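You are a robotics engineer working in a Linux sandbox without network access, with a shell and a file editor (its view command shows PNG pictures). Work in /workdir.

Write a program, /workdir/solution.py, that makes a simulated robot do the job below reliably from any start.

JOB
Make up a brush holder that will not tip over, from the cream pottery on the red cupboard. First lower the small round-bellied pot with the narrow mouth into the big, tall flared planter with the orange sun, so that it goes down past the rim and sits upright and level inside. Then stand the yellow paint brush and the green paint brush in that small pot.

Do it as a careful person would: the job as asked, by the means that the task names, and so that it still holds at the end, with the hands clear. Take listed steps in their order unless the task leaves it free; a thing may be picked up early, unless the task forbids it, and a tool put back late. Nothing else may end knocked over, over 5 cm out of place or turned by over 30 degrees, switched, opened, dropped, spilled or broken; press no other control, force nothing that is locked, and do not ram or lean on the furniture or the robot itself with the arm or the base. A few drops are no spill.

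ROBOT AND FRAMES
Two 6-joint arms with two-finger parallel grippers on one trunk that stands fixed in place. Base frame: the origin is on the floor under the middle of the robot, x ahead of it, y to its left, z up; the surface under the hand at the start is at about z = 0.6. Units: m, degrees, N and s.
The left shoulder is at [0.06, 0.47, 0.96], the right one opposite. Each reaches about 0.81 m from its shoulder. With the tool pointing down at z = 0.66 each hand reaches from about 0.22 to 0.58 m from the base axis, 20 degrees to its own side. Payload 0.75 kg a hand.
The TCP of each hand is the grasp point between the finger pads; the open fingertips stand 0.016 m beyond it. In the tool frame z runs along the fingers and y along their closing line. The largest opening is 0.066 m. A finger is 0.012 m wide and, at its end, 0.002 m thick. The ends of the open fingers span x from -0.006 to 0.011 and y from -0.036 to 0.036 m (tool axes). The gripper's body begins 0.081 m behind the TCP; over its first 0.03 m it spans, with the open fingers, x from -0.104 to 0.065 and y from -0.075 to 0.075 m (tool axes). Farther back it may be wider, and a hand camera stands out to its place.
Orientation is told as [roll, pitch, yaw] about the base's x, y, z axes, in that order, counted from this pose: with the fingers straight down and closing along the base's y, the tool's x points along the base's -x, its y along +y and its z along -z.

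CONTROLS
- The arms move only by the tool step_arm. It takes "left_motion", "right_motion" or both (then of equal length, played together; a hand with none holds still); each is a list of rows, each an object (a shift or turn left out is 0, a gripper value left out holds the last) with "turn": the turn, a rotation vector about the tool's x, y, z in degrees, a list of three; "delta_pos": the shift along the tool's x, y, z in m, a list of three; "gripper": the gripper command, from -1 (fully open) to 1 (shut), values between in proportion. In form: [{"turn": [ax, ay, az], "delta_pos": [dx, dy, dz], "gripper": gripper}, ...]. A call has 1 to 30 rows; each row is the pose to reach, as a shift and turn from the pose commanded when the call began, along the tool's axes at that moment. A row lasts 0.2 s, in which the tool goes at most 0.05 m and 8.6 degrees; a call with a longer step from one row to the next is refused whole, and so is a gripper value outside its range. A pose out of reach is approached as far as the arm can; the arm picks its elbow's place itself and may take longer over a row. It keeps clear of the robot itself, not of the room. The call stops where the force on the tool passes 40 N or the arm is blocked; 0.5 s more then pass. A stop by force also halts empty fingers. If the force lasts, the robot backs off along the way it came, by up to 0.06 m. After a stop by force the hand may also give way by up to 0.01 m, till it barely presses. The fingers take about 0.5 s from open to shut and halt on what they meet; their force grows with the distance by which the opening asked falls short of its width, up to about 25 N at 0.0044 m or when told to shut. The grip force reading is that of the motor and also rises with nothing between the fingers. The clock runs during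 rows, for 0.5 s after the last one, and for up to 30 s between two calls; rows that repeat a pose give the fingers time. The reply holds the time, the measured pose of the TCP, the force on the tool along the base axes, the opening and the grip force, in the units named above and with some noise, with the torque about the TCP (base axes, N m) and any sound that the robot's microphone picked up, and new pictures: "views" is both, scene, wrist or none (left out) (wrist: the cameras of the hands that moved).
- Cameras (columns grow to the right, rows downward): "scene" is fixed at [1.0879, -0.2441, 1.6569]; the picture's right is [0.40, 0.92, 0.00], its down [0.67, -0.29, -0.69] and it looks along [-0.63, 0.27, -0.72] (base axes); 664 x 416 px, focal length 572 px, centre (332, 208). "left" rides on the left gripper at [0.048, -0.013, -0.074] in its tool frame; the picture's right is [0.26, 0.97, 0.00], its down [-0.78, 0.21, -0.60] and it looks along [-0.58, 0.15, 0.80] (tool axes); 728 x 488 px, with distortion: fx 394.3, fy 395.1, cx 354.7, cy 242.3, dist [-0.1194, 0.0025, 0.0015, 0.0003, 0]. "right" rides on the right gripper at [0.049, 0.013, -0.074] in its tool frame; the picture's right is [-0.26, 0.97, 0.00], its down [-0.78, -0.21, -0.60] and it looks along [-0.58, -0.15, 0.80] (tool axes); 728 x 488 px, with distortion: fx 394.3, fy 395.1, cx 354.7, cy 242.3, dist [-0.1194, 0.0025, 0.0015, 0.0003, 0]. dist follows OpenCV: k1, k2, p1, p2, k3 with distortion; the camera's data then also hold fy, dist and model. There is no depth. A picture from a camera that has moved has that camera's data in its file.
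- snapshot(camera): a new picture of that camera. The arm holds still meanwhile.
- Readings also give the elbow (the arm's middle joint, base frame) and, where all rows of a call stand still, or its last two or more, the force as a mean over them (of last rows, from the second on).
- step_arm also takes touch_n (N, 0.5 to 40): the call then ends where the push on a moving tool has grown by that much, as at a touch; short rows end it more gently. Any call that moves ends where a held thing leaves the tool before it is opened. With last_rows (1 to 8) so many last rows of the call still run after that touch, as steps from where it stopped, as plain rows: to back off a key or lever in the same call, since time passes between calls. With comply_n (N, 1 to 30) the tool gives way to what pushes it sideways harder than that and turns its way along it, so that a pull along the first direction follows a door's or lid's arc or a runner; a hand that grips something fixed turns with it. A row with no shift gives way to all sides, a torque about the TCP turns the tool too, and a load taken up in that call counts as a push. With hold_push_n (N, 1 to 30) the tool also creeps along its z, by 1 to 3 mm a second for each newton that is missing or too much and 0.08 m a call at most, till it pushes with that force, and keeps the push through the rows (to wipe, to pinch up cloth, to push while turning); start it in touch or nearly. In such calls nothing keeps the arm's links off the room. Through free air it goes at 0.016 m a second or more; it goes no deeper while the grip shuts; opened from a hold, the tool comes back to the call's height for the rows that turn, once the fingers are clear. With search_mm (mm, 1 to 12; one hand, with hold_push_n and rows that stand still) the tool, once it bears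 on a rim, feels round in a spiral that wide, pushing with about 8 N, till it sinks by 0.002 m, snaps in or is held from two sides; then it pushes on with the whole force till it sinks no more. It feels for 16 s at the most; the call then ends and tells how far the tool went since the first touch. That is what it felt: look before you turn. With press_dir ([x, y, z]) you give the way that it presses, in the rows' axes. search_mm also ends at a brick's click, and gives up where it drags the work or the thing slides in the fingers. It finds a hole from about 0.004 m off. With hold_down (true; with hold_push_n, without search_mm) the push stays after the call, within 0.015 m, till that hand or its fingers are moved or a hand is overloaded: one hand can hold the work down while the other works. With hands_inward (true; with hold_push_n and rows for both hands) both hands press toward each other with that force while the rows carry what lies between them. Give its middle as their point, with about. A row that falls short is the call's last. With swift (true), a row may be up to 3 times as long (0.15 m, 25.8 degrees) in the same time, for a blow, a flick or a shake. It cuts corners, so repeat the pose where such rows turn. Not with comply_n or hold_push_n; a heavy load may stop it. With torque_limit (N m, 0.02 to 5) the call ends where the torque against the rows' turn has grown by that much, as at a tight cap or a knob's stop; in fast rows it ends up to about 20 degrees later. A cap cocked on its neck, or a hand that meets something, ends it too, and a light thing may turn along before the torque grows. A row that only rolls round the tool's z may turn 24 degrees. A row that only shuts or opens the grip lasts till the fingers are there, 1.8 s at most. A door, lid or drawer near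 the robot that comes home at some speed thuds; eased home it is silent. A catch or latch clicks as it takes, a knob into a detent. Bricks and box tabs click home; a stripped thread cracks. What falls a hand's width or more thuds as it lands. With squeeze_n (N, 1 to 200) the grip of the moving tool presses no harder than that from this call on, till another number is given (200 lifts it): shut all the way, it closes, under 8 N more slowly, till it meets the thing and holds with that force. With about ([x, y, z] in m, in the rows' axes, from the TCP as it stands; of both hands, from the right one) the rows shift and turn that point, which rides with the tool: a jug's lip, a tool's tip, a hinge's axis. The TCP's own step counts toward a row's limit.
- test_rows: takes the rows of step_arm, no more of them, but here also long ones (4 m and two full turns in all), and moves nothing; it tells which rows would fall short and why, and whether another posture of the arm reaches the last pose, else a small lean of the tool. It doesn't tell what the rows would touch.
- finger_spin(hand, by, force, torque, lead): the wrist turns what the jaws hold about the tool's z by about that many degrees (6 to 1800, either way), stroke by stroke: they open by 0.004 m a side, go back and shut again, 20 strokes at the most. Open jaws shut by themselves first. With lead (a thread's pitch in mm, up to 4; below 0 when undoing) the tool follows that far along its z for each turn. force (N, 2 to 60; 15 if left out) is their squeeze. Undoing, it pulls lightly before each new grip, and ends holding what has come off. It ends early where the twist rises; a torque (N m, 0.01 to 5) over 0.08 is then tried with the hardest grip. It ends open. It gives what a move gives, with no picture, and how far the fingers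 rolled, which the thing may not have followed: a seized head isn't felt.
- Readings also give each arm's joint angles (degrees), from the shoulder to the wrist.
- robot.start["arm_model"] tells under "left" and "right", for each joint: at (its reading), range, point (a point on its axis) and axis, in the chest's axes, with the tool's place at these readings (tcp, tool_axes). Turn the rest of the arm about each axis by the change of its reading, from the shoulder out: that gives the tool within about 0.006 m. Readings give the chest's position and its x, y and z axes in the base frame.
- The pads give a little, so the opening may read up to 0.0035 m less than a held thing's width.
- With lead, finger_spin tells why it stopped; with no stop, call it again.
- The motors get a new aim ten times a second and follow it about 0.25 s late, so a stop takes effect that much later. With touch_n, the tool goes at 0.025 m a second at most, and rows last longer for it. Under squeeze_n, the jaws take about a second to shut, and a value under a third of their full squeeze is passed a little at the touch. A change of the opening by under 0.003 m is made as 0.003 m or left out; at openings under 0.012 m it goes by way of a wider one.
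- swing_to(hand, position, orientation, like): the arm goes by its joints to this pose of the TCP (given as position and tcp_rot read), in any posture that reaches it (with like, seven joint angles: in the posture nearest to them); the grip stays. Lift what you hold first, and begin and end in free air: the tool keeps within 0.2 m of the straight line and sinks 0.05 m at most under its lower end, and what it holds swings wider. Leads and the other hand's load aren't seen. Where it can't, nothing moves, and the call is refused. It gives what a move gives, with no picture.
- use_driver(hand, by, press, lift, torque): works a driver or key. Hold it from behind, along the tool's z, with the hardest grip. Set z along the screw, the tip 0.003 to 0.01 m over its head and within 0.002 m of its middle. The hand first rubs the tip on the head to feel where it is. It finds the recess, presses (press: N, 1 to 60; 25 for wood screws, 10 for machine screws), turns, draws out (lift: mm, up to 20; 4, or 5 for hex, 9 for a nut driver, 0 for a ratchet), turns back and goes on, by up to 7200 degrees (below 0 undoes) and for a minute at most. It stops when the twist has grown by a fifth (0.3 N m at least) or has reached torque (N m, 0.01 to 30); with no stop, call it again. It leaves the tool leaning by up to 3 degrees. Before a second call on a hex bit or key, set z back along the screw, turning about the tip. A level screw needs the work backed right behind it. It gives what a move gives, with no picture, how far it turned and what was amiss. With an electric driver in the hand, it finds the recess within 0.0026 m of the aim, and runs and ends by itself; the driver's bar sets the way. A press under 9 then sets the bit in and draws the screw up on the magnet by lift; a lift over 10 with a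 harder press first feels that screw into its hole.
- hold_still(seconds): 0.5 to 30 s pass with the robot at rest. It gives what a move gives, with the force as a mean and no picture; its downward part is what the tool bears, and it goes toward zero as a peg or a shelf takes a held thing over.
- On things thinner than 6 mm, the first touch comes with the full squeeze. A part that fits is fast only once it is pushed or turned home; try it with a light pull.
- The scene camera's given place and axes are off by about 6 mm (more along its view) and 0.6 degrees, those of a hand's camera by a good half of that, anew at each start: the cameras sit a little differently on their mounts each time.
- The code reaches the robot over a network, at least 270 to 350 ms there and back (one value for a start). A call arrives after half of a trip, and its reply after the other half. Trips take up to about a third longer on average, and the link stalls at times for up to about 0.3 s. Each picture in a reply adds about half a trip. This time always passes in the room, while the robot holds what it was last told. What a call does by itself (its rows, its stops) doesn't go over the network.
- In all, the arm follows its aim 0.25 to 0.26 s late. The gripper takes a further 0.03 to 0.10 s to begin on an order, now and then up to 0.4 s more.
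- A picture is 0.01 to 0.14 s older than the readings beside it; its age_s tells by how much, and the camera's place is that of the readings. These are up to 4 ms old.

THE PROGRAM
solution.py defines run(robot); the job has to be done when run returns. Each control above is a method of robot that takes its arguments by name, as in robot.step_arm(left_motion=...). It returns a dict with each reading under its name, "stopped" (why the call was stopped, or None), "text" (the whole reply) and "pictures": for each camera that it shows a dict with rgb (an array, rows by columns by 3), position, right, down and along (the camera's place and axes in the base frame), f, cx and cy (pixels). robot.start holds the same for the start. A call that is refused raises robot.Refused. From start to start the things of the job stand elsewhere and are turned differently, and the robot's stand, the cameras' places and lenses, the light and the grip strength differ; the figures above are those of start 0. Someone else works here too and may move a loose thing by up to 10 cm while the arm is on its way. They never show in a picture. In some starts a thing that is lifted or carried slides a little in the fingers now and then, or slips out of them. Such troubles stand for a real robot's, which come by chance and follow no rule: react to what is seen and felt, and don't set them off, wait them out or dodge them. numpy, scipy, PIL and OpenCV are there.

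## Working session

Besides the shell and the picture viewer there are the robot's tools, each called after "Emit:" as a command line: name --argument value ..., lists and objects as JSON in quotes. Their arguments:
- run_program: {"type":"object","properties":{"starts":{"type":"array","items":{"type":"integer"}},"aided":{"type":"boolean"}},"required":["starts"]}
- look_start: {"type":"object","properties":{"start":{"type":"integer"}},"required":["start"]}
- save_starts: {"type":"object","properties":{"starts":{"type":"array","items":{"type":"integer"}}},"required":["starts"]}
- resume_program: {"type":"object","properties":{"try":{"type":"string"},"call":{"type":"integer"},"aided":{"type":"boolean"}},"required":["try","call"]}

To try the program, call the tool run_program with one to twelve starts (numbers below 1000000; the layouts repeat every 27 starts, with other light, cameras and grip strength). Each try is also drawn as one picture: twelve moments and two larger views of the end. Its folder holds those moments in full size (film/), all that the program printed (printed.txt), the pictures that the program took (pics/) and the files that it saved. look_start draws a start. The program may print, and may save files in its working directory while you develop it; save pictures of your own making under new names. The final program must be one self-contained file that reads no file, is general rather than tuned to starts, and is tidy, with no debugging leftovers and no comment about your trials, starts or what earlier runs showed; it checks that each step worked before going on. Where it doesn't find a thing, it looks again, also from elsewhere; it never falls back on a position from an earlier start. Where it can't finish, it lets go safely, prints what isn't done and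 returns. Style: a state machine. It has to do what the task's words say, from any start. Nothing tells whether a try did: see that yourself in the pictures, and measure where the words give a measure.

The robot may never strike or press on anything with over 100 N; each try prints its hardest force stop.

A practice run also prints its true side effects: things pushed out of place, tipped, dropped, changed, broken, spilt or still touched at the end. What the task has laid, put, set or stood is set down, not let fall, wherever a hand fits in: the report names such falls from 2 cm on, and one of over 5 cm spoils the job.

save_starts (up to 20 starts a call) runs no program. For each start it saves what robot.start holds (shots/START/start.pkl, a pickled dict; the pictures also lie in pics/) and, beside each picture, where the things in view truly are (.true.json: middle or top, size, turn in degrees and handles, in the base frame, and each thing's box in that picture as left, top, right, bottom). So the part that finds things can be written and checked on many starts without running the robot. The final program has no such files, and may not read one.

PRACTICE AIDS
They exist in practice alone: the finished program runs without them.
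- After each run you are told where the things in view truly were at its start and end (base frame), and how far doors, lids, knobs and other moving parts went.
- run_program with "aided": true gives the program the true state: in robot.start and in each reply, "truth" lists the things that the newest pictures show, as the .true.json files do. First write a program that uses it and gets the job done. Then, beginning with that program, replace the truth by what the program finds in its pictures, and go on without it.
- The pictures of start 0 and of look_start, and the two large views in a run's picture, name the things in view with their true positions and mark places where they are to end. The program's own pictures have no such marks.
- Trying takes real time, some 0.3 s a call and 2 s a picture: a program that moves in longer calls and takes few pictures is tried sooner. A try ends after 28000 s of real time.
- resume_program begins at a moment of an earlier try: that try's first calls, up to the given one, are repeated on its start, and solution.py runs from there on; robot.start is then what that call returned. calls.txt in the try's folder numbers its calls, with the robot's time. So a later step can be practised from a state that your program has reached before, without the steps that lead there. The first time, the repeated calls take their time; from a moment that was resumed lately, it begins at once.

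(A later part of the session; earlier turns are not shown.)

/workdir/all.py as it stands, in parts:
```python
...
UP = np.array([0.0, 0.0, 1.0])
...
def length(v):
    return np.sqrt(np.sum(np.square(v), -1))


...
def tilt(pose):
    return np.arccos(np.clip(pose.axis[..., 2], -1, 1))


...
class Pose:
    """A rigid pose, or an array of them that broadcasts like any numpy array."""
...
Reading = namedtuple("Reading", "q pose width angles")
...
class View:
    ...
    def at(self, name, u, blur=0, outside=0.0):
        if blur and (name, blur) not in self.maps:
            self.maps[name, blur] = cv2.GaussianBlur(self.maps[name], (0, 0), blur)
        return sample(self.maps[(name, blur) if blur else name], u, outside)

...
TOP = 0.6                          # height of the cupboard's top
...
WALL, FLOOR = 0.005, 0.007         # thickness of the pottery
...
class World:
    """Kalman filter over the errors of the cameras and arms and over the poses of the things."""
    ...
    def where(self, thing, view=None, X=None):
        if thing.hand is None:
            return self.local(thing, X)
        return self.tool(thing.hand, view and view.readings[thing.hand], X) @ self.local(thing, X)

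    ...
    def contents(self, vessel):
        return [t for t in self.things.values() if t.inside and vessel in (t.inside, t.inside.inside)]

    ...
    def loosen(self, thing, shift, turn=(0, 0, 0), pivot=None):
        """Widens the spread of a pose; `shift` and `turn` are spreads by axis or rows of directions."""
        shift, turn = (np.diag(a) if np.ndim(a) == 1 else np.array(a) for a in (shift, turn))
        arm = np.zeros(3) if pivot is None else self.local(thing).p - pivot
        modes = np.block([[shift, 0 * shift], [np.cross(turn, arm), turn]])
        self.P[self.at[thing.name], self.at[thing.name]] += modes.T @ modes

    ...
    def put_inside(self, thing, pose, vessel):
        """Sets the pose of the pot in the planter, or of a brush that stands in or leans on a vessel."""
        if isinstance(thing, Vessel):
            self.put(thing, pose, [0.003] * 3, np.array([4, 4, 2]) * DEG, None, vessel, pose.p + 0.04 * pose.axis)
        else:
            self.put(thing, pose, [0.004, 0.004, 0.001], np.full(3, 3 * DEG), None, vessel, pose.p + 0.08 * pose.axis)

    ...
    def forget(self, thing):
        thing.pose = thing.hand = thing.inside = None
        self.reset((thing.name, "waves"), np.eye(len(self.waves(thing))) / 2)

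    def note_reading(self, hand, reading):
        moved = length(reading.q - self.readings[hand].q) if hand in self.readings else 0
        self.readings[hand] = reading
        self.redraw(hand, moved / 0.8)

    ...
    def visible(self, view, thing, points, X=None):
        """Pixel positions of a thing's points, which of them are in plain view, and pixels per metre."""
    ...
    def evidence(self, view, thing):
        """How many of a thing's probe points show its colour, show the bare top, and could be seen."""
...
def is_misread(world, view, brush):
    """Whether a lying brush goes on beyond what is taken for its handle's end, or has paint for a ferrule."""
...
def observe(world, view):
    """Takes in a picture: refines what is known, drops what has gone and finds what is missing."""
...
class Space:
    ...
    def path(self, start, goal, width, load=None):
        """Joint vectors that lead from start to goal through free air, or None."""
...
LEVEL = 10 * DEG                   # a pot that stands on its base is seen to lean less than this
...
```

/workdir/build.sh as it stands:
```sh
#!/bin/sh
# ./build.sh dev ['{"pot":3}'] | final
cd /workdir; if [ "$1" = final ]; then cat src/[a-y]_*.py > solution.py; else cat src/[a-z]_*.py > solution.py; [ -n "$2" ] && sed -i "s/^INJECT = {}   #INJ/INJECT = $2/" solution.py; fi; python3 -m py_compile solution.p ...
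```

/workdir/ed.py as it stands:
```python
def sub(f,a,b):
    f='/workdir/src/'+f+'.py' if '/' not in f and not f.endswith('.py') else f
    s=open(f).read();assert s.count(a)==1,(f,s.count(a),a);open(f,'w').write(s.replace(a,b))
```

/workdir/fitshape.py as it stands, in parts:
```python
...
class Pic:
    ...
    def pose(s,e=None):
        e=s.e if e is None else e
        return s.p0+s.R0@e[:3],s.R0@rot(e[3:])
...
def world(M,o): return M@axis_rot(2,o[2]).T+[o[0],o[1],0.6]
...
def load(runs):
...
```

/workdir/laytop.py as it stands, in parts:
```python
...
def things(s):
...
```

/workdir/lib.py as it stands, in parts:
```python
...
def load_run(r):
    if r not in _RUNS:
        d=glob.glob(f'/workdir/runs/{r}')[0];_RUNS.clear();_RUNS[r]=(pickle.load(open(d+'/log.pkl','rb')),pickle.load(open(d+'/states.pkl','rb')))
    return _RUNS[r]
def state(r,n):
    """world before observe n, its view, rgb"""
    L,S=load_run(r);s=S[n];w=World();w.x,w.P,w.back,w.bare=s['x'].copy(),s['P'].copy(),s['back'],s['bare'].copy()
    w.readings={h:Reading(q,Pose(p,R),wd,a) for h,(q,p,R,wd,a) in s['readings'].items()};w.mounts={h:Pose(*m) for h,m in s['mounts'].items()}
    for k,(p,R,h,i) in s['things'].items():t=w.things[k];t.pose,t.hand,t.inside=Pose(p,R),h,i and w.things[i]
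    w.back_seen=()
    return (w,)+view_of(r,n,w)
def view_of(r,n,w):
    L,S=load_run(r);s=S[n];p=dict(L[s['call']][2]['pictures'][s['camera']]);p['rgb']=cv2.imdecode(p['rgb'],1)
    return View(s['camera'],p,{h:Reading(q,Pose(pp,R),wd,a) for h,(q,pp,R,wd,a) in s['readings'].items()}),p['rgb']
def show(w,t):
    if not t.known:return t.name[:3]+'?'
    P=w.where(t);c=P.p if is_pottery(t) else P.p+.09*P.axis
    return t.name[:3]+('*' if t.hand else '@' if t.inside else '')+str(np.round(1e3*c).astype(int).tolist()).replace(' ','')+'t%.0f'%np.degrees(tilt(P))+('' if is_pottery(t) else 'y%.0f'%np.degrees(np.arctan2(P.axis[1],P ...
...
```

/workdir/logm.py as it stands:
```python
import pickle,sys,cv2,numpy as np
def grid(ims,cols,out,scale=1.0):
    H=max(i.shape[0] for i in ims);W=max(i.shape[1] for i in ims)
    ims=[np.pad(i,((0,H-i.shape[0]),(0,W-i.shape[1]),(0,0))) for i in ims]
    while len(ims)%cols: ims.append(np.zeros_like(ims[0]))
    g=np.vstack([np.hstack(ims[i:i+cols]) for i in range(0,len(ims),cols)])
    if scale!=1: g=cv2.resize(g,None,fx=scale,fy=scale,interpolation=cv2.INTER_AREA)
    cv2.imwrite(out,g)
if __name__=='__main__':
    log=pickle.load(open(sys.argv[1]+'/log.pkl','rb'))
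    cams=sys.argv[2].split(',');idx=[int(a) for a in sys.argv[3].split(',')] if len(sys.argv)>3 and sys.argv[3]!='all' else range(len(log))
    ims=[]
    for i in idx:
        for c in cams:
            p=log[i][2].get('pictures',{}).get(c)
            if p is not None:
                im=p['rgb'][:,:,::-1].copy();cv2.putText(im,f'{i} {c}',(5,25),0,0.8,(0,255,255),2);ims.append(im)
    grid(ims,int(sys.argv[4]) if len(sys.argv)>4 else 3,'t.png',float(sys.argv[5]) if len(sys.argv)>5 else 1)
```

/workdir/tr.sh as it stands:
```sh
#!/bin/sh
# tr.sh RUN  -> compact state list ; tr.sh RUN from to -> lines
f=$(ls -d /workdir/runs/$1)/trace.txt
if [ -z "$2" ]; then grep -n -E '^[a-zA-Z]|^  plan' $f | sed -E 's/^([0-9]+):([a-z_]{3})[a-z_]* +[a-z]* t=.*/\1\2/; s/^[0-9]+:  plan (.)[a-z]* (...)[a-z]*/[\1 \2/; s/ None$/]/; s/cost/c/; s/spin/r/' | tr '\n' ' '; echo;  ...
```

```bash
cd /workdir && cat > t_insp.py <<'EOF'
from lib import *
import os,re
def tr(o,name):
    t=o.get('truth') or [];t=t.get('things',[]) if isinstance(t,dict) else t
    return next((np.array(x['centre']) for x in t if x['name']==name and 'centre' in x),None)
VAR={'A':(0,.55),'B':(.002,.3),'C':(0,.3),'D':(.002,.55)}
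out=[]
for d in sorted(sum((glob.glob('runs/'+p) for p in sys.argv[2:]),[])):
    r=d[5:]
    if not os.path.exists(d+'/states.pkl') or 'TRUE' not in open(d+'/trace.txt').read():continue
    L,S=load_run(r)
    if len(S[0]['x'])!=len(World().x):continue
    eps=[];st=None
    for l in open(d+'/trace.txt'):
        if l[0]!=' ':
            st=l.split()[0]
            if st=='inspect':eps.append([])
        m=re.match(r'  v(\d+) ',l)
        if m and st=='inspect':eps[-1].append(int(m[1]))
    for ns in eps:
        if not ns or not any(v[3]=='pot' for v in S[ns[0]]['things'].values()):continue
        ns=[n for n in ns if (S[n]['call'],S[n]['camera'])!=(S[n-1]['call'],S[n-1]['camera'])]
        row={}
        for key,(loose,thr) in VAR.items():
            w,_,_=state(r,ns[0]);pot=w.things['pot'];k=0
            if loose:w.loosen(pot,[loose,loose,0])
            for n in ns:
                for h,(q,p,R,wd,a) in S[n]['readings'].items():w.note_reading(h,Reading(q,Pose(p,R),wd,a))
                v,_=view_of(r,n,w);observe(w,v);f,c=v.matched.get('pot',(0,0))
                if v.camera!='scene' and f<thr*c:w.forget(pot);observe(w,v);k+=1
            T=tr(L[S[ns[-1]]['call']][2],'sun pinch pot')
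            if T is None or not pot.known:row[key]=(np.nan,np.nan,k,f/max(c,1));continue
            P=w.where(pot);row[key]=(1e3*length((P.p+.082*P.axis-T)[:2]),np.degrees(tilt(P)),k,f/max(c,1))
        out.append((r,ns[0],row));pickle.dump(out,open(sys.argv[1],'wb'))
EOF
export OMP_NUM_THREADS=1 OPENBLAS_NUM_THREADS=1; (timeout 560 python3 t_insp.py /tmp/in0.pkl '055*' '054*' '047*' &  timeout 560 python3 t_insp.py /tmp/in1.pkl '049*' '023*' '024*' ; wait); python3 - <<'EOF'
import pickle,numpy as np
O=pickle.load(open('/tmp/in0.pkl','rb'))+pickle.load(open('/tmp/in1.pkl','rb'));print(len(O))
for k in 'ABCD':
    a=np.array([o[2][k] for o in O]);print(k,'nan',np.isnan(a[:,0]).sum(),'mouth err',np.nanpercentile(a[:,0],[50,90,100]).round(1),'tilt',np.nanpercentile(a[:,1],[50,90,100]).round(1),'refinds',a[:,2].sum(),'fit',np.percentile(a[:,3],[0,10,50]).round(2))
EOF
```

```text
73
A nan 0 mouth err [ 5.7  9.5 12.5] tilt [2.8 5.6 9.3] refinds 7.0 fit [0.33 0.69 0.88]
B nan 0 mouth err [ 5.6  9.7 12.5] tilt [ 2.9  5.6 10.2] refinds 1.0 fit [0.29 0.67 0.9 ]
C nan 0 mouth err [ 6.1  9.5 27. ] tilt [ 2.9  5.8 10.7] refinds 0.0 fit [0.33 0.65 0.85]
D nan 0 mouth err [ 5.6  9.7 12.5] tilt [2.9 5.4 9.2] refinds 4.0 fit [0.42 0.67 0.9 ]
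```

```bash
cd /workdir && python3 - <<'EOF'
from ed import sub
sub('e_find','''def has_gone(world, view, thing):
    """Whether the picture shows the bare top where the thing should be, or a brush the other way round."""
    colour, bare, _ = world.evidence(view, thing)
    return bare > 0.12 and bare > 0.2 * colour or isinstance(thing, Brush) and is_misread(world, view, thing)
''','''def is_other_brush(world, view, brush):
    """Whether a hand's camera, which tells the colours better than the scene's, shows the other one's paint."""
    u, ok, _ = world.visible(view, brush, brush.STATIONS[:, None] * UP)
    foreign = view.at("vivid", u) - 2 * view.at(brush.name, u) > 0.3
    return view.camera != "scene" and np.mean(ok & foreign) > 0.4


def has_gone(world, view, thing):
    """Whether the picture shows the bare top where the thing should be, or not the brush that it was taken for."""
    colour, bare, _ = world.evidence(view, thing)
    mistaken = isinstance(thing, Brush) and (is_misread(world, view, thing) or is_other_brush(world, view, thing))
    return mistaken or bare > 0.12 and bare > 0.2 * colour
''')
sub('i_job','''        pose = self.world.where(thing)
        return thing is not self.pot or tilt(pose) < LEVEL and pose.p[2] < TOP + FLOOR + 0.006
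''','''        pose, limit = self.world.where(thing), LEVEL * (1.5 if self.world.contents(thing) else 1)   # brushes hide it
        return thing is not self.pot or tilt(pose) < limit and pose.p[2] < TOP + FLOOR + 0.006
''')
sub('i_job','''            self.world.put_inside(thing, pose, self.pot)
''','''            self.world.put_inside(thing, pose, self.pot)
            self.world.loosen(self.pot, [0.002, 0.002, 0])
''')
EOF
./build.sh dev; cat > t_352.py <<'EOF'
from lib import *
r='055_start352'
for n in(4,5,6,7,8,21):
    w,v,rgb=state(r,n);w.back_seen=(0,v,None)
    import types
    be=back_edge;b=w.back
    globals()['back_edge']=lambda *a:b
    import lib;lib.back_edge=lambda *a:b
    pre=[show(w,w.things[k]) for k in('yellow','green')]
    observe(w,v);print(n,v.camera,pre,[show(w,w.things[k]) for k in('yellow','green')])
EOF
python3 t_352.py
```

```text
2643 solution.py
4 scene ['yel?', 'gre[482,207,604]t90y131'] ['yel[481,207,604]t90y131', 'gre[482,207,604]t90y131']
5 left ['yel[481,207,604]t90y131', 'gre[482,207,604]t90y131'] ['yel[287,30,604]t90y-24', 'gre[482,207,604]t90y131']
6 scene ['yel[482,207,604]t90y131', 'gre[482,207,604]t90y131'] ['yel[482,207,604]t90y131', 'gre[482,207,604]t90y131']
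7 left ['yel[482,207,604]t90y131', 'gre[482,207,604]t90y131'] ['yel?', 'gre[483,206,604]t90y131']
8 left ['yel[483,206,604]t90y130', 'gre[483,206,604]t90y131'] ['yel?', 'gre[483,206,604]t90y131']
21 left ['yel[484,206,604]t90y131', 'gre[484,206,604]t90y131'] ['yel?', 'gre[484,206,604]t90y131']
```

```bash
cd /workdir && for s in 702 525 453 474 620 633 636 614 621; do echo "$s: $(./tr.sh 055_start$s | sed -E 's/[0-9]+([a-z]{3})/\1/g; s/the (left|right) arm stopped in//' | cut -c1-700)"; done; grep -n -B6 -A5 SWIVEL runs/055_start633/trace.txt | sed -E 's/ +/ /g' | cut -c1-170; Q=1 python3 t_held.py '055*' 2>&1 | tail -8
```

```text
702: sur dec loo dec [l pot g0 r0 c2.9] app gra lif car low rel ins dec loo dec [r yel s141 p25 r0 c0.7] app gra lif car low rel ins dec [l gre s105 p-15f r0 c4.5 [280.   77.9 604. ] app gra lif car low rel dec [r gre s141 p25 r0 c1.0] app gra lif car low rel ins dec fin 
525: sur dec loo dec [l pot g14 r240 c3.4] app gra lif 29:SETBACK  row 6 (left hand): the held thing left the tool; the commanded pose is now the measured one rec dec exa dec [l pot g-14 r0 c3.4] app gra lif car car low rel ins dec loo dec [r yel s141 p25 r10 c2.2] app dec [r yel s123 p25 r10 c3.0] app gra lif car low rel ins dec loo dec [l pla g7 r60 c5.8 [387.1 139.  600. ] app gra sli ins dec [l gre s55 p-15 r-10 c6.3 [440. 325. 604.] app gra lif car low rel dec [l gre s140 p15 r-10 c1.7] app gra lif car low rel ins dec fin 
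453: sur dec loo dec [r pot g0 r120 c2.9] app gra lif car low rel ins dec [r yel s140 p15 r10 c1.1] app gra 75:SETBACK the yellow brush is not between the fingers rec dec ins dec [r yel s140 p15 r0 c0.4] app gra lif car low rel ins dec [r gre s140 p15 r0 c1.3] app gra lif car low rel ins dec fin 
474: sur dec loo dec [l pot g-21 r20 c3.6] app gra lif car low rel ins dec [l yel s140 p5 r19 c3.2] app gra lif car low rel ins dec loo dec [r gre s140 p15 r19 c3.2] app gra lif 130:SETBACK  row 7 (right hand): the held thing left the tool; the commanded pose is now the measured one rec dec ins dec [r gre s140 p15 r19 c5.1] app gra lif car low rel ins dec fin 
620: sur dec loo dec [l pot g0 r0 c2.9] app gra lif car 35:SETBACK  row 8 (left hand): the held thing left the tool; the commanded pose is now the measured one rec dec exa dec [l pot g0 r280 c2.9] app gra lif car low rel ins dec [l yel s140 p15 r0 c1.6] app gra lif car low rel ins dec [l gre s140 p-15f r0 c6.4 [255.  127.9 604. ] app gra lif car low rel dec loo dec [r gre s141 p25 r0 c2.8] app gra lif car low rel ins dec fin 
633: sur dec loo dec [l pot g14 r240 c3.3] app dec loo dec [r pot g21 r300 c6.4 [425.  25. 600.] app gra lif car low rel dec [l pot g-7 r350 c3.0] app gra lif car low rel ins dec [r yel s141 p25 r10 c2.3] app gra lif car low rel ins dec loo dec [l pla g0 r240 c4.9 [385.4 140.4 600. ] app gra sli ins dec [l gre s79 p-25 r-10 c7.7 [465. 300. 604.] app gra lif car low rel dec [l gre s123 p25 r-10 c1.7] app gra lif car car low rel ins dec fin 
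636: sur dec loo dec [l pot g-21 r20 c3.6] app gra lif car low rel ins dec [l yel s140 p5 r19 c2.5] app gra lif car low rel ins dec loo dec [r gre s140 p5 r19 c5.8 [415.   0. 604.] app gra lif car low rel dec [l gre s140 p5 r0 c0.6] app gra lif car low rel ins dec fin 
614: sur dec loo dec [l pla g0 r120 c5.8 [508.2  29.1 600. ] app gra sli ins dec [r pot g0 r140 c7.0 [300. -75. 600.] app dec [r pot g0 r140 c7.0 [300. -75. 600.] app gra lif car low rel dec [l pot g21 r200 c4.0] app gra lif car low rel ins dec [r yel s141 p25 r-10 c1.1] app gra lif car low rel ins dec [r gre s140 p5 r-10 c3.1] app gra lif car low rel ins dec fin 
621: sur dec loo dec [l pot g0 r0 c2.9] app gra lif car low rel ins dec loo dec [r yel s141 p25 r0 c0.7] app gra lif car low rel ins dec [l gre s105 p-15f r0 c5.2 [280.   77.9 604. ] app gra lif car low rel dec [r gre s141 p25 r0 c1.7] app gra lif car low rel ins dec fin 
240- c126 l legs1 err [-2.4 3.2 -2. ] 0.5deg q [ -45 44 40 101 28 -146] F [ 4.6 -5.2 -13.9] w7.6 
241- v72 s pot@[393,143,608]t3 pla[387,144,600] yel@[361,144,689]t36y-177 gre*[376,300,642]t88y179 pot46/48 pla33/52 yel10/10 gre2/10
242- v73 l pot@[393,143,608]t3 pla[387,144,600] yel@[361,144,689]t36y-177 gre*[380,300,642]t87y180 pla0/9 gre3/4
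243- TRUE br[359,143,689]t90y-177 br[374,298,645]t9y180 pla[384,143,656]t0y-51 pot[388,145,648]t0y21
244-carry green t=328 w 6.8 32.0
245- c130 l legs4 err [-0. 2.1 0.8] 0.4deg q [-24 23 27 -92 46 -64] F [-0.3 0.4 -7.6] w6.8 
246: SWIVEL 28 -> 46 cpu 0.28
247- v74 s pot@[393,143,608]t3 pla[387,144,600] yel@[361,144,689]t36y-177 gre*[418,130,838]t15y66 pot45/48 pla42/53 yel10/10 gre18/18
248- v75 l pot@[394,142,608]t3 pla[388,144,600] yel@[362,143,689]t36y-177 gre*[418,128,839]t16y66 pot17/48 pla6/140 yel8/18 gre2/5
249- TRUE br[359,143,689]t90y-177 br[414,127,841]t101y65 pla[384,143,656]t0y-51 pot[388,145,648]t0y21
250-carry green t=343 w 6.8 32.0
251- c132 l legs1 err [-0.9 2.5 -0.5] 0.8deg q [ -28 22 17 -55 44 -100] F [-2.4 3.1 -8.2] w6.8 
055_start352 yel 23 -6/-6(2) -6/-4(5) -17/-3(6) -12/-3(5) -6/-4(2) -6/-6(1) <<<
055_start352 yel 39 5/5(-2) 11/7(4) 2/6(3) 5/6(2) 11/6(-1) 17/8(-9) 21/7(-14) 17/10(-15) <<<
68 pitch err mean -0.2 rms 3.8 p90 5.0 max 14.2 slide mean 3.5 sd 4.3
```

```bash
cd /workdir && ./build.sh final && awk 'length>120' solution.py | head; grep -n -i -E "debug|todo|trial|start [0-9]|pickle|open\(" solution.py; python3 -m pyflakes solution.py 2>&1 | head; cp solution.py old/final_v11.py; rm -rf old/src_v11; cp -r src old/src_v11
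```

```text
2517 solution.py
python3.13: No module named pyflakes
```

Emit:
run_program --starts '[649,650,651,652,653,654,655,657,658,659,660,661]'

```text
start 649: the program ran to its end; ended at 198 s after 81 calls; force stops 0; side effects: none; picture: runs/056_start649/film.png
truly, at the start (base frame, m): sun pinch pot middle [0.395, 0.147, 0.641], turned -165.0 degrees; sun planter top [0.348, 0.327, 0.607], turned -126.0 degrees; paint brush middle [0.285, 0.026, 0.604], turned -24.0 degrees; paint brush middle [0.484, 0.205, 0.604], turned 131.0 degrees; envelope pack middle [0.464, 0.424, 1.024], turned -45.0 degrees; striped mug middle [0.368, 0.565, 1.051], turned -45.0 degrees; voucher stand middle [0.519, 0.487, 1.105], turned -45.0 degrees; glazed vase middle [0.255, 0.679, 1.086], turned 88.0 degrees; saucer middle [0.618, 0.322, 1.03], turned -53.0 degrees; cream bud vase middle [0.618, 0.322, 1.078], turned -53.0 degrees; sun bowl middle [0.52, 0.017, 0.636], turned -65.0 degrees; sun planter middle [0.348, 0.327, 0.657], turned -126.0 degrees; key bunch middle [0.148, 0.269, 0.61], turned -25.0 degrees; rota sheet middle [0.139, 0.262, 0.601], its own corners [[0.024, 0.328, 0.601], [0.045, 0.169, 0.6], [0.253, 0.197, 0.605], [0.232, 0.355, 0.6]], 100% lying open; candle holder middle [0.7, 0.24, 1.039], turned -45.0 degrees; doodled cup middle [0.587, -0.134, 0.635], turned -53.0 degrees
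truly, at the end (base frame, m): sun pinch pot middle [0.35, 0.325, 0.648], turned -47.0 degrees; sun planter top [0.348, 0.327, 0.607], turned -126.0 degrees; paint brush middle [0.379, 0.325, 0.689], turned -3.0 degrees; sun cup top [0.35, 0.325, 0.614], turned -47.0 degrees; paint brush middle [0.379, 0.315, 0.691], turned -3.0 degrees; envelope pack middle [0.464, 0.424, 1.024], turned -45.0 degrees; striped mug middle [0.368, 0.565, 1.051], turned -45.0 degrees; voucher stand middle [0.519, 0.487, 1.105], turned -45.0 degrees; glazed vase middle [0.255, 0.679, 1.086], turned 88.0 degrees; cream bud vase middle [0.618, 0.322, 1.078], turned -53.0 degrees; saucer middle [0.618, 0.322, 1.03], turned -53.0 degrees; glazed pinch pot middle [0.17, 0.764, 1.051], turned -126.0 degrees; sun planter middle [0.348, 0.327, 0.656], turned -126.0 degrees
truly, parts that move: red cupboard right door turns from 0 (shut) to 110 (open) degrees: 0 at the start, 0 to 0 on the way, 0 at the end
Done: the pot sits in the planter and both brushes stand in it

start 650: the program ran to its end; ended at 221 s after 84 calls; force stops 0; side effects: none; picture: runs/056_start650/film.png
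truly, at the start (base frame, m): sun pinch pot middle [0.413, 0.121, 0.641], turned -53.0 degrees; sun planter top [0.33, 0.241, 0.607], turned -53.0 degrees; paint brush middle [0.378, -0.08, 0.604], turned 164.0 degrees; sun cup top [0.413, 0.121, 0.607], turned -53.0 degrees; paint brush middle [0.508, 0.267, 0.604], turned -72.0 degrees; envelope pack middle [0.464, 0.424, 1.024], turned -45.0 degrees; voucher stand middle [0.519, 0.487, 1.105], turned -45.0 degrees; saucer middle [0.618, 0.322, 1.03], turned -53.0 degrees; sun planter middle [0.33, 0.241, 0.657], turned -53.0 degrees; sun bowl middle [0.52, 0.017, 0.636], turned -65.0 degrees; doodled cup middle [0.587, -0.134, 0.635], turned -53.0 degrees
truly, at the end (base frame, m): sun pinch pot middle [0.333, 0.238, 0.648], turned 17.0 degrees; sun planter top [0.33, 0.241, 0.607], turned -53.0 degrees; paint brush middle [0.362, 0.24, 0.689], turned 2.0 degrees; sun cup top [0.333, 0.238, 0.614], turned 17.0 degrees; paint brush middle [0.362, 0.229, 0.692], turned 2.0 degrees; sun planter middle [0.33, 0.241, 0.656], turned -53.0 degrees
truly, parts that move: red cupboard right door turns from 0 (shut) to 110 (open) degrees: 0 at the start, 0 to 0 on the way, 0 at the end
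Done: the pot sits in the planter and both brushes stand in it

start 651: the program ran to its end; ended at 205 s after 81 calls; force stops 0; side effects: none; picture: runs/056_start651/film.png
truly, at the start (base frame, m): sun pinch pot middle [0.409, -0.231, 0.641], turned -104.0 degrees; sun planter top [0.464, -0.052, 0.607], turned -67.0 degrees; paint brush middle [0.237, -0.264, 0.604], turned -96.0 degrees; sun cup top [0.409, -0.231, 0.607], turned -104.0 degrees; paint brush middle [0.518, -0.356, 0.604], turned 90.0 degrees; candle holder middle [0.665, -0.375, 1.039], turned -90.0 degrees; key bunch middle [0.295, 0.036, 0.61], turned -70.0 degrees; sun planter middle [0.464, -0.052, 0.657], turned -67.0 degrees; card pack middle [0.662, -0.493, 1.059], turned -90.0 degrees; saucer middle [0.665, -0.259, 1.03], turned -98.0 degrees; rota sheet middle [0.283, 0.037, 0.601], its own corners [[0.249, 0.165, 0.601], [0.152, 0.038, 0.6], [0.318, -0.09, 0.605], [0.415, 0.037, 0.6]], 100% lying open; card holder middle [0.661, -0.493, 1.072], turned -90.0 degrees; cream bud vase middle [0.665, -0.259, 1.078], turned -98.0 degrees; envelope pack middle [0.628, -0.078, 1.024], turned -90.0 degrees; terracotta cup middle [0.625, -0.608, 1.054], turned -98.0 degrees; sun bowl middle [0.379, -0.406, 0.636], turned -110.0 degrees
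truly, at the end (base frame, m): sun pinch pot middle [0.465, -0.05, 0.648], turned 164.0 degrees; sun planter top [0.464, -0.052, 0.607], turned -67.0 degrees; paint brush middle [0.446, -0.072, 0.69], turned -126.0 degrees; sun cup top [0.465, -0.05, 0.614], turned 164.0 degrees; paint brush middle [0.486, -0.028, 0.694], turned 21.0 degrees; candle middle [0.665, -0.375, 1.135], turned -90.0 degrees; candle holder middle [0.665, -0.375, 1.039], turned -90.0 degrees; cream bud vase middle [0.665, -0.259, 1.078], turned -98.0 degrees; glazed vase middle [0.66, 0.25, 1.086], turned 43.0 degrees; saucer middle [0.665, -0.259, 1.03], turned -98.0 degrees; card pack middle [0.662, -0.493, 1.059], turned -90.0 degrees; card holder middle [0.661, -0.493, 1.072], turned -90.0 degrees; terracotta cup middle [0.625, -0.608, 1.054], turned -98.0 degrees
Done: the pot sits in the planter and both brushes stand in it

start 652: the program ran to its end; ended at 284 s after 117 calls; force stops 0; side effects: none; picture: runs/056_start652/film.png
truly, at the start (base frame, m): sun pinch pot middle [0.449, 0.085, 0.641], turned -53.0 degrees; sun planter top [0.365, 0.205, 0.607], turned -53.0 degrees; paint brush middle [0.378, -0.076, 0.604], turned 153.0 degrees; sun cup top [0.449, 0.085, 0.607], turned -53.0 degrees; paint brush middle [0.483, 0.268, 0.604], turned 140.0 degrees; envelope pack middle [0.499, 0.389, 1.024], turned -45.0 degrees; striped mug middle [0.403, 0.53, 1.051], turned -45.0 degrees; voucher stand middle [0.554, 0.451, 1.105], turned -45.0 degrees; saucer middle [0.654, 0.287, 1.03], turned -53.0 degrees; cream bud vase middle [0.654, 0.287, 1.078], turned -53.0 degrees; sun planter middle [0.365, 0.205, 0.657], turned -53.0 degrees; sun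 bowl middle [0.555, -0.019, 0.636], turned -65.0 degrees; candle holder middle [0.736, 0.205, 1.039], turned -45.0 degrees; key bunch middle [0.183, 0.234, 0.61], turned -25.0 degrees; rota sheet middle [0.174, 0.227, 0.601], its own corners [[0.06, 0.292, 0.601], [0.08, 0.134, 0.6], [0.289, 0.161, 0.605], [0.267, 0.32, 0.6]], 100% lying open
truly, at the end (base frame, m): sun pinch pot middle [0.367, 0.203, 0.648], turned -12.0 degrees; sun planter top [0.365, 0.205, 0.607], turned -53.0 degrees; paint brush middle [0.339, 0.194, 0.689], turned -169.0 degrees; sun cup top [0.367, 0.203, 0.614], turned -12.0 degrees; paint brush middle [0.398, 0.206, 0.692], turned -13.0 degrees; envelope pack middle [0.499, 0.389, 1.024], turned -45.0 degrees; saucer middle [0.654, 0.287, 1.03], turned -53.0 degrees
truly, parts that move: red cupboard right door turns from 0 (shut) to 110 (open) degrees: 0 at the start, 0 to 0 on the way, 0 at the end
Done: the pot sits in the planter and both brushes stand in it

start 653: the program ran to its end; ended at 210 s after 87 calls; force stops 0; side effects: none; picture: runs/056_start653/film.png
truly, at the start (base frame, m): sun pinch pot middle [0.351, -0.194, 0.641], turned -168.0 degrees; sun planter top [0.465, 0.008, 0.607], turned -169.0 degrees; paint brush middle [0.265, -0.209, 0.604], turned -98.0 degrees; sun cup top [0.351, -0.194, 0.607], turned -168.0 degrees; paint brush middle [0.503, -0.306, 0.604], turned 99.0 degrees; candle holder middle [0.665, -0.325, 1.039], turned -90.0 degrees; card pack middle [0.662, -0.443, 1.059], turned -90.0 degrees; card holder middle [0.661, -0.443, 1.072], turned -90.0 degrees; terracotta cup middle [0.625, -0.558, 1.054], turned -98.0 degrees; candle middle [0.665,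 -0.325, 1.135], turned -90.0 degrees; sun planter middle [0.465, 0.008, 0.657], turned -169.0 degrees; key bunch middle [0.295, 0.086, 0.61], turned -70.0 degrees; saucer middle [0.665, -0.209, 1.03], turned -98.0 degrees; rota sheet middle [0.283, 0.087, 0.601], its own corners [[0.249, 0.215, 0.601], [0.152, 0.088, 0.6], [0.318, -0.04, 0.605], [0.415, 0.087, 0.6]], 100% lying open; cream bud vase middle [0.665, -0.209, 1.078], turned -98.0 degrees; sun bowl middle [0.379, -0.356, 0.636], turned -110.0 degrees
truly, at the end (base frame, m): sun pinch pot middle [0.469, 0.008, 0.648], turned 113.0 degrees; sun planter top [0.467, 0.006, 0.607], turned -168.0 degrees; paint brush middle [0.442, 0.017, 0.689], turned 164.0 degrees; sun cup top [0.469, 0.008, 0.614], turned 113.0 degrees; paint brush middle [0.498, -0.003, 0.692], turned -42.0 degrees; candle middle [0.665, -0.325, 1.135], turned -90.0 degrees; candle holder middle [0.665, -0.325, 1.039], turned -90.0 degrees; card pack middle [0.662, -0.443, 1.059], turned -90.0 degrees; card holder middle [0.661, -0.443, 1.072], turned -90.0 degrees; terracotta cup middle [0.625, -0.558, 1.054], turned -98.0 degrees; cream bud vase middle [0.665, -0.209, 1.078], turned -98.0 degrees; saucer middle [0.665, -0.209, 1.03], turned -98.0 degrees
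Done: the pot sits in the planter and both brushes stand in it

start 654: the program ran to its end; ended at 279 s after 114 calls; force stops 0; side effects: none; picture: runs/056_start654/film.png
truly, at the start (base frame, m): sun pinch pot middle [0.484, 0.05, 0.641], turned -53.0 degrees; sun planter top [0.409, 0.307, 0.607], turned 151.0 degrees; paint brush middle [0.382, -0.058, 0.604], turned -36.0 degrees; sun cup top [0.484, 0.05, 0.607], turned -53.0 degrees; paint brush middle [0.547, 0.141, 0.604], turned -46.0 degrees; envelope pack middle [0.535, 0.354, 1.024], turned -45.0 degrees; striped mug middle [0.439, 0.495, 1.051], turned -45.0 degrees; voucher stand middle [0.59, 0.416, 1.105], turned -45.0 degrees; saucer middle [0.689, 0.251, 1.03], turned -53.0 degrees; cream bud vase middle [0.689, 0.251, 1.078], turned -53.0 degrees; glazed vase middle [0.325, 0.608, 1.086], turned 88.0 degrees; sun planter middle [0.409, 0.307, 0.657], turned 151.0 degrees; candle holder middle [0.771, 0.17, 1.039], turned -45.0 degrees; key bunch middle [0.218, 0.198, 0.61], turned -25.0 degrees; rota sheet middle [0.209, 0.191, 0.601], its own corners [[0.095, 0.257, 0.601], [0.116, 0.099, 0.6], [0.324, 0.126, 0.605], [0.303, 0.284, 0.6]], 100% lying open; candle middle [0.771, 0.17, 1.135], turned -45.0 degrees
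truly, at the end (base frame, m): sun pinch pot middle [0.408, 0.304, 0.648], turned 168.0 degrees; sun planter top [0.409, 0.306, 0.607], turned 150.0 degrees; paint brush middle [0.388, 0.326, 0.69], turned 137.0 degrees; sun cup top [0.408, 0.304, 0.614], turned 168.0 degrees; paint brush middle [0.437, 0.294, 0.691], turned -2.0 degrees; striped mug middle [0.439, 0.495, 1.051], turned -45.0 degrees; glazed vase middle [0.325, 0.608, 1.086], turned 88.0 degrees; envelope pack middle [0.535, 0.354, 1.024], turned -45.0 degrees; voucher stand middle [0.59, 0.416, 1.105], turned -45.0 degrees; cream bud vase middle [0.689, 0.251, 1.078], turned -53.0 degrees; saucer middle [0.689, 0.251, 1.03], turned -53.0 degrees
truly, parts that move: red cupboard right door turns from 0 (shut) to 110 (open) degrees: 0 at the start, 0 to 0 on the way, 0 at the end
Done: the pot sits in the planter and both brushes stand in it

start 655: the program ran to its end; ended at 329 s after 135 calls; force stops 0; side effects: none; picture: runs/056_start655/film.png
truly, at the start (base frame, m): sun pinch pot middle [0.378, -0.057, 0.641], turned -98.0 degrees; sun planter top [0.505, 0.166, 0.607], turned -55.0 degrees; paint brush middle [0.261, -0.123, 0.604], turned -94.0 degrees; sun cup top [0.378, -0.057, 0.607], turned -98.0 degrees; paint brush middle [0.513, -0.164, 0.604], turned -109.0 degrees; envelope pack middle [0.628, 0.122, 1.024], turned -90.0 degrees; saucer middle [0.665, -0.06, 1.03], turned -98.0 degrees; sun bowl middle [0.379, -0.206, 0.636], turned -110.0 degrees; cream bud vase middle [0.665, -0.06, 1.078], turned -98.0 degrees; voucher stand middle [0.711, 0.127, 1.105], turned -90.0 degrees; sun planter middle [0.505, 0.166, 0.657], turned -55.0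 degrees; doodled cup middle [0.32, -0.36, 0.635], turned -98.0 degrees; key bunch middle [0.295, 0.236, 0.61], turned -70.0 degrees; rota sheet middle [0.283, 0.237, 0.601], its own corners [[0.249, 0.365, 0.601], [0.152, 0.238, 0.6], [0.318, 0.11, 0.605], [0.415, 0.237, 0.6]], 100% lying open
truly, at the end (base frame, m): sun pinch pot middle [0.502, 0.163, 0.648], turned -52.0 degrees; sun planter top [0.505, 0.166, 0.607], turned -55.0 degrees; paint brush middle [0.496, 0.192, 0.689], turned 104.0 degrees; sun cup top [0.502, 0.163, 0.614], turned -52.0 degrees; paint brush middle [0.491, 0.135, 0.694], turned -138.0 degrees; terracotta cup middle [0.625, -0.408, 1.054], turned -98.0 degrees; card pack middle [0.662, -0.294, 1.059], turned -90.0 degrees; card holder middle [0.661, -0.294, 1.072], turned -90.0 degrees; candle middle [0.665, -0.175, 1.135], turned -90.0 degrees; candle holder middle [0.665, -0.175, 1.039], turned -90.0 degrees; envelope pack middle [0.628, 0.122, 1.024], turned -90.0 degrees; pink bud vase middle [0.69, -0.483, 1.096], turned -98.0 degrees
Done: the pot sits in the planter and both brushes stand in it

start 657: the program ran to its end; ended at 253 s after 97 calls; force stops 0; side effects: none; picture: runs/056_start657/film.png
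truly, at the start (base frame, m): sun pinch pot middle [0.378, -0.307, 0.641], turned -98.0 degrees; paint brush middle [0.239, -0.219, 0.604], turned 47.0 degrees; sun cup top [0.378, -0.307, 0.607], turned -98.0 degrees; paint brush middle [0.514, -0.396, 0.604], turned -101.0 degrees; key bunch middle [0.295, -0.014, 0.61], turned -70.0 degrees; rota sheet middle [0.283, -0.013, 0.601], its own corners [[0.249, 0.115, 0.601], [0.152, -0.012, 0.6], [0.318, -0.14, 0.605], [0.415, -0.013, 0.6]], 100% lying open; sun bowl middle [0.379, -0.456, 0.636], turned -110.0 degrees; sun planter middle [0.486, -0.104, 0.657], turned 104.0 degrees; doodled cup middle [0.32, -0.61, 0.635], turned -98.0 degrees; candle holder middle [0.665, -0.425, 1.039], turned -90.0 degrees; terracotta cup middle [0.625, -0.658, 1.054], turned -98.0 degrees; card pack middle [0.662, -0.544, 1.059], turned -90.0 degrees; card holder middle [0.661, -0.544, 1.072], turned -90.0 degrees; envelope pack middle [0.628, -0.128, 1.024], turned -90.0 degrees; candle middle [0.665, -0.425, 1.135], turned -90.0 degrees; saucer middle [0.665, -0.31, 1.03], turned -98.0 degrees
truly, at the end (base frame, m): sun pinch pot middle [0.488, -0.1, 0.648], turned 53.0 degrees; paint brush middle [0.459, -0.106, 0.689], turned -170.0 degrees; paint brush middle [0.519, -0.107, 0.702], turned 6.0 degrees; cream bud vase middle [0.665, -0.31, 1.078], turned -98.0 degrees; saucer middle [0.665, -0.31, 1.03], turned -98.0 degrees; candle middle [0.665, -0.425, 1.135], turned -90.0 degrees; candle holder middle [0.665, -0.425, 1.039], turned -90.0 degrees; envelope pack middle [0.628, -0.128, 1.024], turned -90.0 degrees; card pack middle [0.662, -0.544, 1.059], turned -90.0 degrees; card holder middle [0.661, -0.544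, 1.072], turned -90.0 degrees
Setback: the right arm stopped in row 12 (right hand): the held thing left the tool; the commanded pose is now the measured one
Done: the pot sits in the planter and both brushes stand in it

start 658: the program ran to its end; ended at 238 s after 96 calls; force stops 0; side effects: none; picture: runs/056_start658/film.png
truly, at the start (base frame, m): sun pinch pot middle [0.484, 0.05, 0.641], turned -53.0 degrees; sun planter top [0.382, 0.273, 0.607], turned 59.0 degrees; paint brush middle [0.443, -0.159, 0.604], turned 156.0 degrees; paint brush middle [0.546, 0.181, 0.604], turned -180.0 degrees; envelope pack middle [0.535, 0.354, 1.024], turned -45.0 degrees; striped mug middle [0.439, 0.495, 1.051], turned -45.0 degrees; voucher stand middle [0.59, 0.416, 1.105], turned -45.0 degrees; sun planter middle [0.382, 0.273, 0.657], turned 59.0 degrees; saucer middle [0.689, 0.251, 1.03], turned -53.0 degrees; cream bud vase middle [0.689, 0.251, 1.078], turned -53.0 degrees; glazed vase middle [0.325, 0.608, 1.086], turned 88.0 degrees; key bunch middle [0.218, 0.198, 0.61], turned -25.0 degrees; rota sheet middle [0.209, 0.191, 0.601], its own corners [[0.095, 0.257, 0.601], [0.116, 0.099, 0.6], [0.324, 0.126, 0.605], [0.303, 0.284, 0.6]], 100% lying open; candle holder middle [0.771, 0.17, 1.039], turned -45.0 degrees; candle middle [0.771, 0.17, 1.135], turned -45.0 degrees
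truly, at the end (base frame, m): sun pinch pot middle [0.382, 0.277, 0.648], turned 78.0 degrees; sun planter top [0.382, 0.273, 0.607], turned 59.0 degrees; paint brush middle [0.358, 0.294, 0.689], turned 145.0 degrees; sun cup top [0.382, 0.277, 0.614], turned 78.0 degrees; paint brush middle [0.409, 0.262, 0.692], turned -46.0 degrees; striped mug middle [0.439, 0.495, 1.051], turned -45.0 degrees; glazed vase middle [0.325, 0.608, 1.086], turned 88.0 degrees; envelope pack middle [0.535, 0.354, 1.024], turned -45.0 degrees; voucher stand middle [0.59, 0.416, 1.105], turned -45.0 degrees; cream bud vase middle [0.689, 0.251, 1.078], turned -53.0 degrees; saucer middle [0.689, 0.251, 1.03], turned -53.0 degrees
truly, parts that move: red cupboard right door turns from 0 (shut) to 110 (open) degrees: 0 at the start, 0 to 0 on the way, 0 at the end
Done: the pot sits in the planter and both brushes stand in it

start 659: the program ran to its end; ended at 219 s after 87 calls; force stops 0; side effects: none; picture: runs/056_start659/film.png
truly, at the start (base frame, m): sun pinch pot middle [0.496, 0.128, 0.641], turned 135.0 degrees; sun planter top [0.337, 0.158, 0.607], turned 44.0 degrees; paint brush middle [0.432, -0.088, 0.604], turned 138.0 degrees; sun cup top [0.496, 0.128, 0.607], turned 135.0 degrees; paint brush middle [0.464, 0.272, 0.604], turned -50.0 degrees; envelope pack middle [0.499, 0.389, 1.024], turned -45.0 degrees; striped mug middle [0.403, 0.53, 1.051], turned -45.0 degrees; voucher stand middle [0.554, 0.451, 1.105], turned -45.0 degrees; saucer middle [0.654, 0.287, 1.03], turned -53.0 degrees; cream bud vase middle [0.654, 0.287, 1.078], turned -53.0 degrees; sun planter middle [0.337, 0.158, 0.657], turned 44.0 degrees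; glazed vase middle [0.29, 0.644, 1.086], turned 88.0 degrees; key bunch middle [0.183, 0.234, 0.61], turned -25.0 degrees; candle holder middle [0.735, 0.205, 1.039], turned -45.0 degrees; rota sheet middle [0.174, 0.227, 0.601], its own corners [[0.059, 0.292, 0.601], [0.08, 0.134, 0.6], [0.288, 0.161, 0.601], [0.267, 0.32, 0.6]], 100% lying open; candle middle [0.735, 0.205, 1.135], turned -45.0 degrees
truly, at the end (base frame, m): sun pinch pot middle [0.337, 0.156, 0.648], turned 85.0 degrees; sun planter top [0.337, 0.159, 0.607], turned 44.0 degrees; paint brush middle [0.311, 0.17, 0.69], turned 155.0 degrees; sun cup top [0.337, 0.156, 0.614], turned 85.0 degrees; paint brush middle [0.369, 0.165, 0.702], turned 3.0 degrees; striped mug middle [0.403, 0.53, 1.051], turned -45.0 degrees; envelope pack middle [0.499, 0.389, 1.024], turned -45.0 degrees; glazed vase middle [0.29, 0.644, 1.086], turned 88.0 degrees; voucher stand middle [0.554, 0.451, 1.105], turned -45.0 degrees; cream bud vase middle [0.654, 0.287, 1.078], turned -53.0 degrees; saucer middle [0.654, 0.287, 1.03], turned -53.0 degrees
truly, parts that move: red cupboard right door turns from 0 (shut) to 110 (open) degrees: 0 at the start, 0 to 0 on the way, 0 at the end
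Done: the pot sits in the planter and both brushes stand in it

start 660: the program ran to its end; ended at 360 s after 133 calls; force stops 0; side effects: none; picture: runs/056_start660/film.png
truly, at the start (base frame, m): sun pinch pot middle [0.484, 0.05, 0.641], turned -53.0 degrees; sun planter top [0.4, 0.17, 0.607], turned -53.0 degrees; paint brush middle [0.366, -0.045, 0.604], turned -37.0 degrees; paint brush middle [0.546, 0.168, 0.604], turned -49.0 degrees; envelope pack middle [0.535, 0.354, 1.024], turned -45.0 degrees; striped mug middle [0.439, 0.495, 1.051], turned -45.0 degrees; voucher stand middle [0.59, 0.416, 1.105], turned -45.0 degrees; saucer middle [0.689, 0.251, 1.03], turned -53.0 degrees; cream bud vase middle [0.689, 0.251, 1.078], turned -53.0 degrees; sun planter middle [0.4, 0.17, 0.657], turned -53.0 degrees; glazed vase middle [0.325, 0.608, 1.086], turned 88.0 degrees; key bunch middle [0.218, 0.198, 0.61], turned -25.0 degrees; rota sheet middle [0.209, 0.191, 0.601], its own corners [[0.095, 0.257, 0.601], [0.116, 0.099, 0.6], [0.324, 0.126, 0.605], [0.303, 0.284, 0.6]], 100% lying open; candle holder middle [0.771, 0.17, 1.039], turned -45.0 degrees; candle middle [0.771, 0.17, 1.135], turned -45.0 degrees; sun bowl middle [0.591, -0.054, 0.636], turned -65.0 degrees
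truly, at the end (base frame, m): sun pinch pot middle [0.382, 0.199, 0.648], turned -135.0 degrees; sun planter top [0.381, 0.202, 0.607], turned -52.0 degrees; paint brush middle [0.363, 0.177, 0.69], turned -122.0 degrees; sun cup top [0.382, 0.199, 0.614], turned -135.0 degrees; paint brush middle [0.391, 0.168, 0.695], turned -95.0 degrees; striped mug middle [0.439, 0.495, 1.051], turned -45.0 degrees; glazed vase middle [0.325, 0.608, 1.086], turned 88.0 degrees; envelope pack middle [0.535, 0.354, 1.024], turned -45.0 degrees; voucher stand middle [0.59, 0.416, 1.105], turned -45.0 degrees; cream bud vase middle [0.689, 0.251, 1.078], turned -53.0 degrees; saucer middle [0.689, 0.251, 1.03], turned -53.0 degrees
truly, parts that move: red cupboard right door turns from 0 (shut) to 110 (open) degrees: 0 at the start, 0 to 0 on the way, 0 at the end
Setback: the yellow brush is not between the fingers
Done: the pot sits in the planter and both brushes stand in it

start 661: the program ran to its end; ended at 259 s after 106 calls; force stops 0; side effects: none; picture: runs/056_start661/film.png
truly, at the start (base frame, m): sun pinch pot middle [0.413, 0.121, 0.641], turned -53.0 degrees; sun planter top [0.309, 0.332, 0.607], turned -132.0 degrees; paint brush middle [0.278, -0.012, 0.604], turned -40.0 degrees; paint brush middle [0.515, 0.227, 0.604], turned 150.0 degrees; envelope pack middle [0.464, 0.424, 1.024], turned -45.0 degrees; voucher stand middle [0.519, 0.487, 1.105], turned -45.0 degrees; saucer middle [0.618, 0.322, 1.03], turned -53.0 degrees; cream bud vase middle [0.618, 0.322, 1.078], turned -53.0 degrees; sun planter middle [0.309, 0.332, 0.657], turned -132.0 degrees; sun bowl middle [0.52, 0.017, 0.636], turned -65.0 degrees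; key bunch middle [0.147, 0.269, 0.61], turned -25.0 degrees; rota sheet middle [0.139, 0.262, 0.601], its own corners [[0.024, 0.328, 0.601], [0.045, 0.169, 0.6], [0.253, 0.197, 0.605], [0.232, 0.355, 0.6]], 100% lying open; doodled cup middle [0.587, -0.134, 0.635], turned -53.0 degrees
truly, at the end (base frame, m): sun pinch pot middle [0.31, 0.331, 0.648], turned 97.0 degrees; sun planter top [0.309, 0.332, 0.607], turned -132.0 degrees; paint brush middle [0.338, 0.341, 0.689], turned 19.0 degrees; sun cup top [0.31, 0.331, 0.614], turned 97.0 degrees; paint brush middle [0.34, 0.333, 0.691], turned 19.0 degrees; envelope pack middle [0.464, 0.424, 1.024], turned -45.0 degrees; voucher stand middle [0.519, 0.487, 1.105], turned -45.0 degrees; cream bud vase middle [0.618, 0.322, 1.078], turned -53.0 degrees; saucer middle [0.618, 0.322, 1.03], turned -53.0 degrees; sun planter middle [0.309, 0.332, 0.656], turned -132.0 degrees
truly, parts that move: red cupboard right door turns from 0 (shut) to 110 (open) degrees: 0 at the start, 0 to 0 on the way, 0 at the end
Setback: the green brush is not between the fingers
Done: the pot sits in the planter and both brushes stand in it
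```

```bash
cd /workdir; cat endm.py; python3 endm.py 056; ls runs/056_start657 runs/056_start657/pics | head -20
```

```text
import sys,glob,re
from PIL import Image, ImageDraw
pre=sys.argv[1]
ds=sorted(glob.glob(f'runs/{pre}_start*'))
W,H=420,300
im=Image.new('RGB',(W*4,H*((len(ds)+3)//4)))
import numpy as np
for i,d in enumerate(ds):
    f=sorted(glob.glob(d+'/film/*.png'))[-1]
    a=Image.open(f).convert('RGB')
    A=np.array(a).astype(int)
    R,G,B=A[...,0],A[...,1],A[...,2]
    m=(G>R*1.15)&(G>B*1.3)&(G>50)
    y=(R>120)&(G>0.7*R)&(G<0.95*R)&(B<0.25*R)
    import cv2
    s=cv2.GaussianBlur(m.astype('f4'),(0,0),18)*cv2.GaussianBlur(y.astype('f4'),(0,0),18)*cv2.GaussianBlur(((R>1.8*G)&(R>1.8*B)).astype('f4'),(0,0),30)**2
    cy,cx=np.unravel_index(s.argmax(),s.shape)
    k=a.width/664
    c=a.crop((int(cx-105*k),int(cy-75*k),int(cx+105*k),int(cy+75*k))).resize((W,H),Image.LANCZOS)
    ImageDraw.Draw(c).text((4,4),d.split('start')[1],fill='yellow')
    im.paste(c,((i%4)*W,(i//4)*H))
im.save('t.png')
runs/056_start657:
calls.txt
film
film.png
pics
printed.txt
solution.py

runs/056_start657/pics:
000_left.json
000_left.png
000_right.json
000_right.png
000_scene.json
000_scene.png
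007_scene.json
007_scene.png
010_right.json
010_right.png
010_scene.json
```

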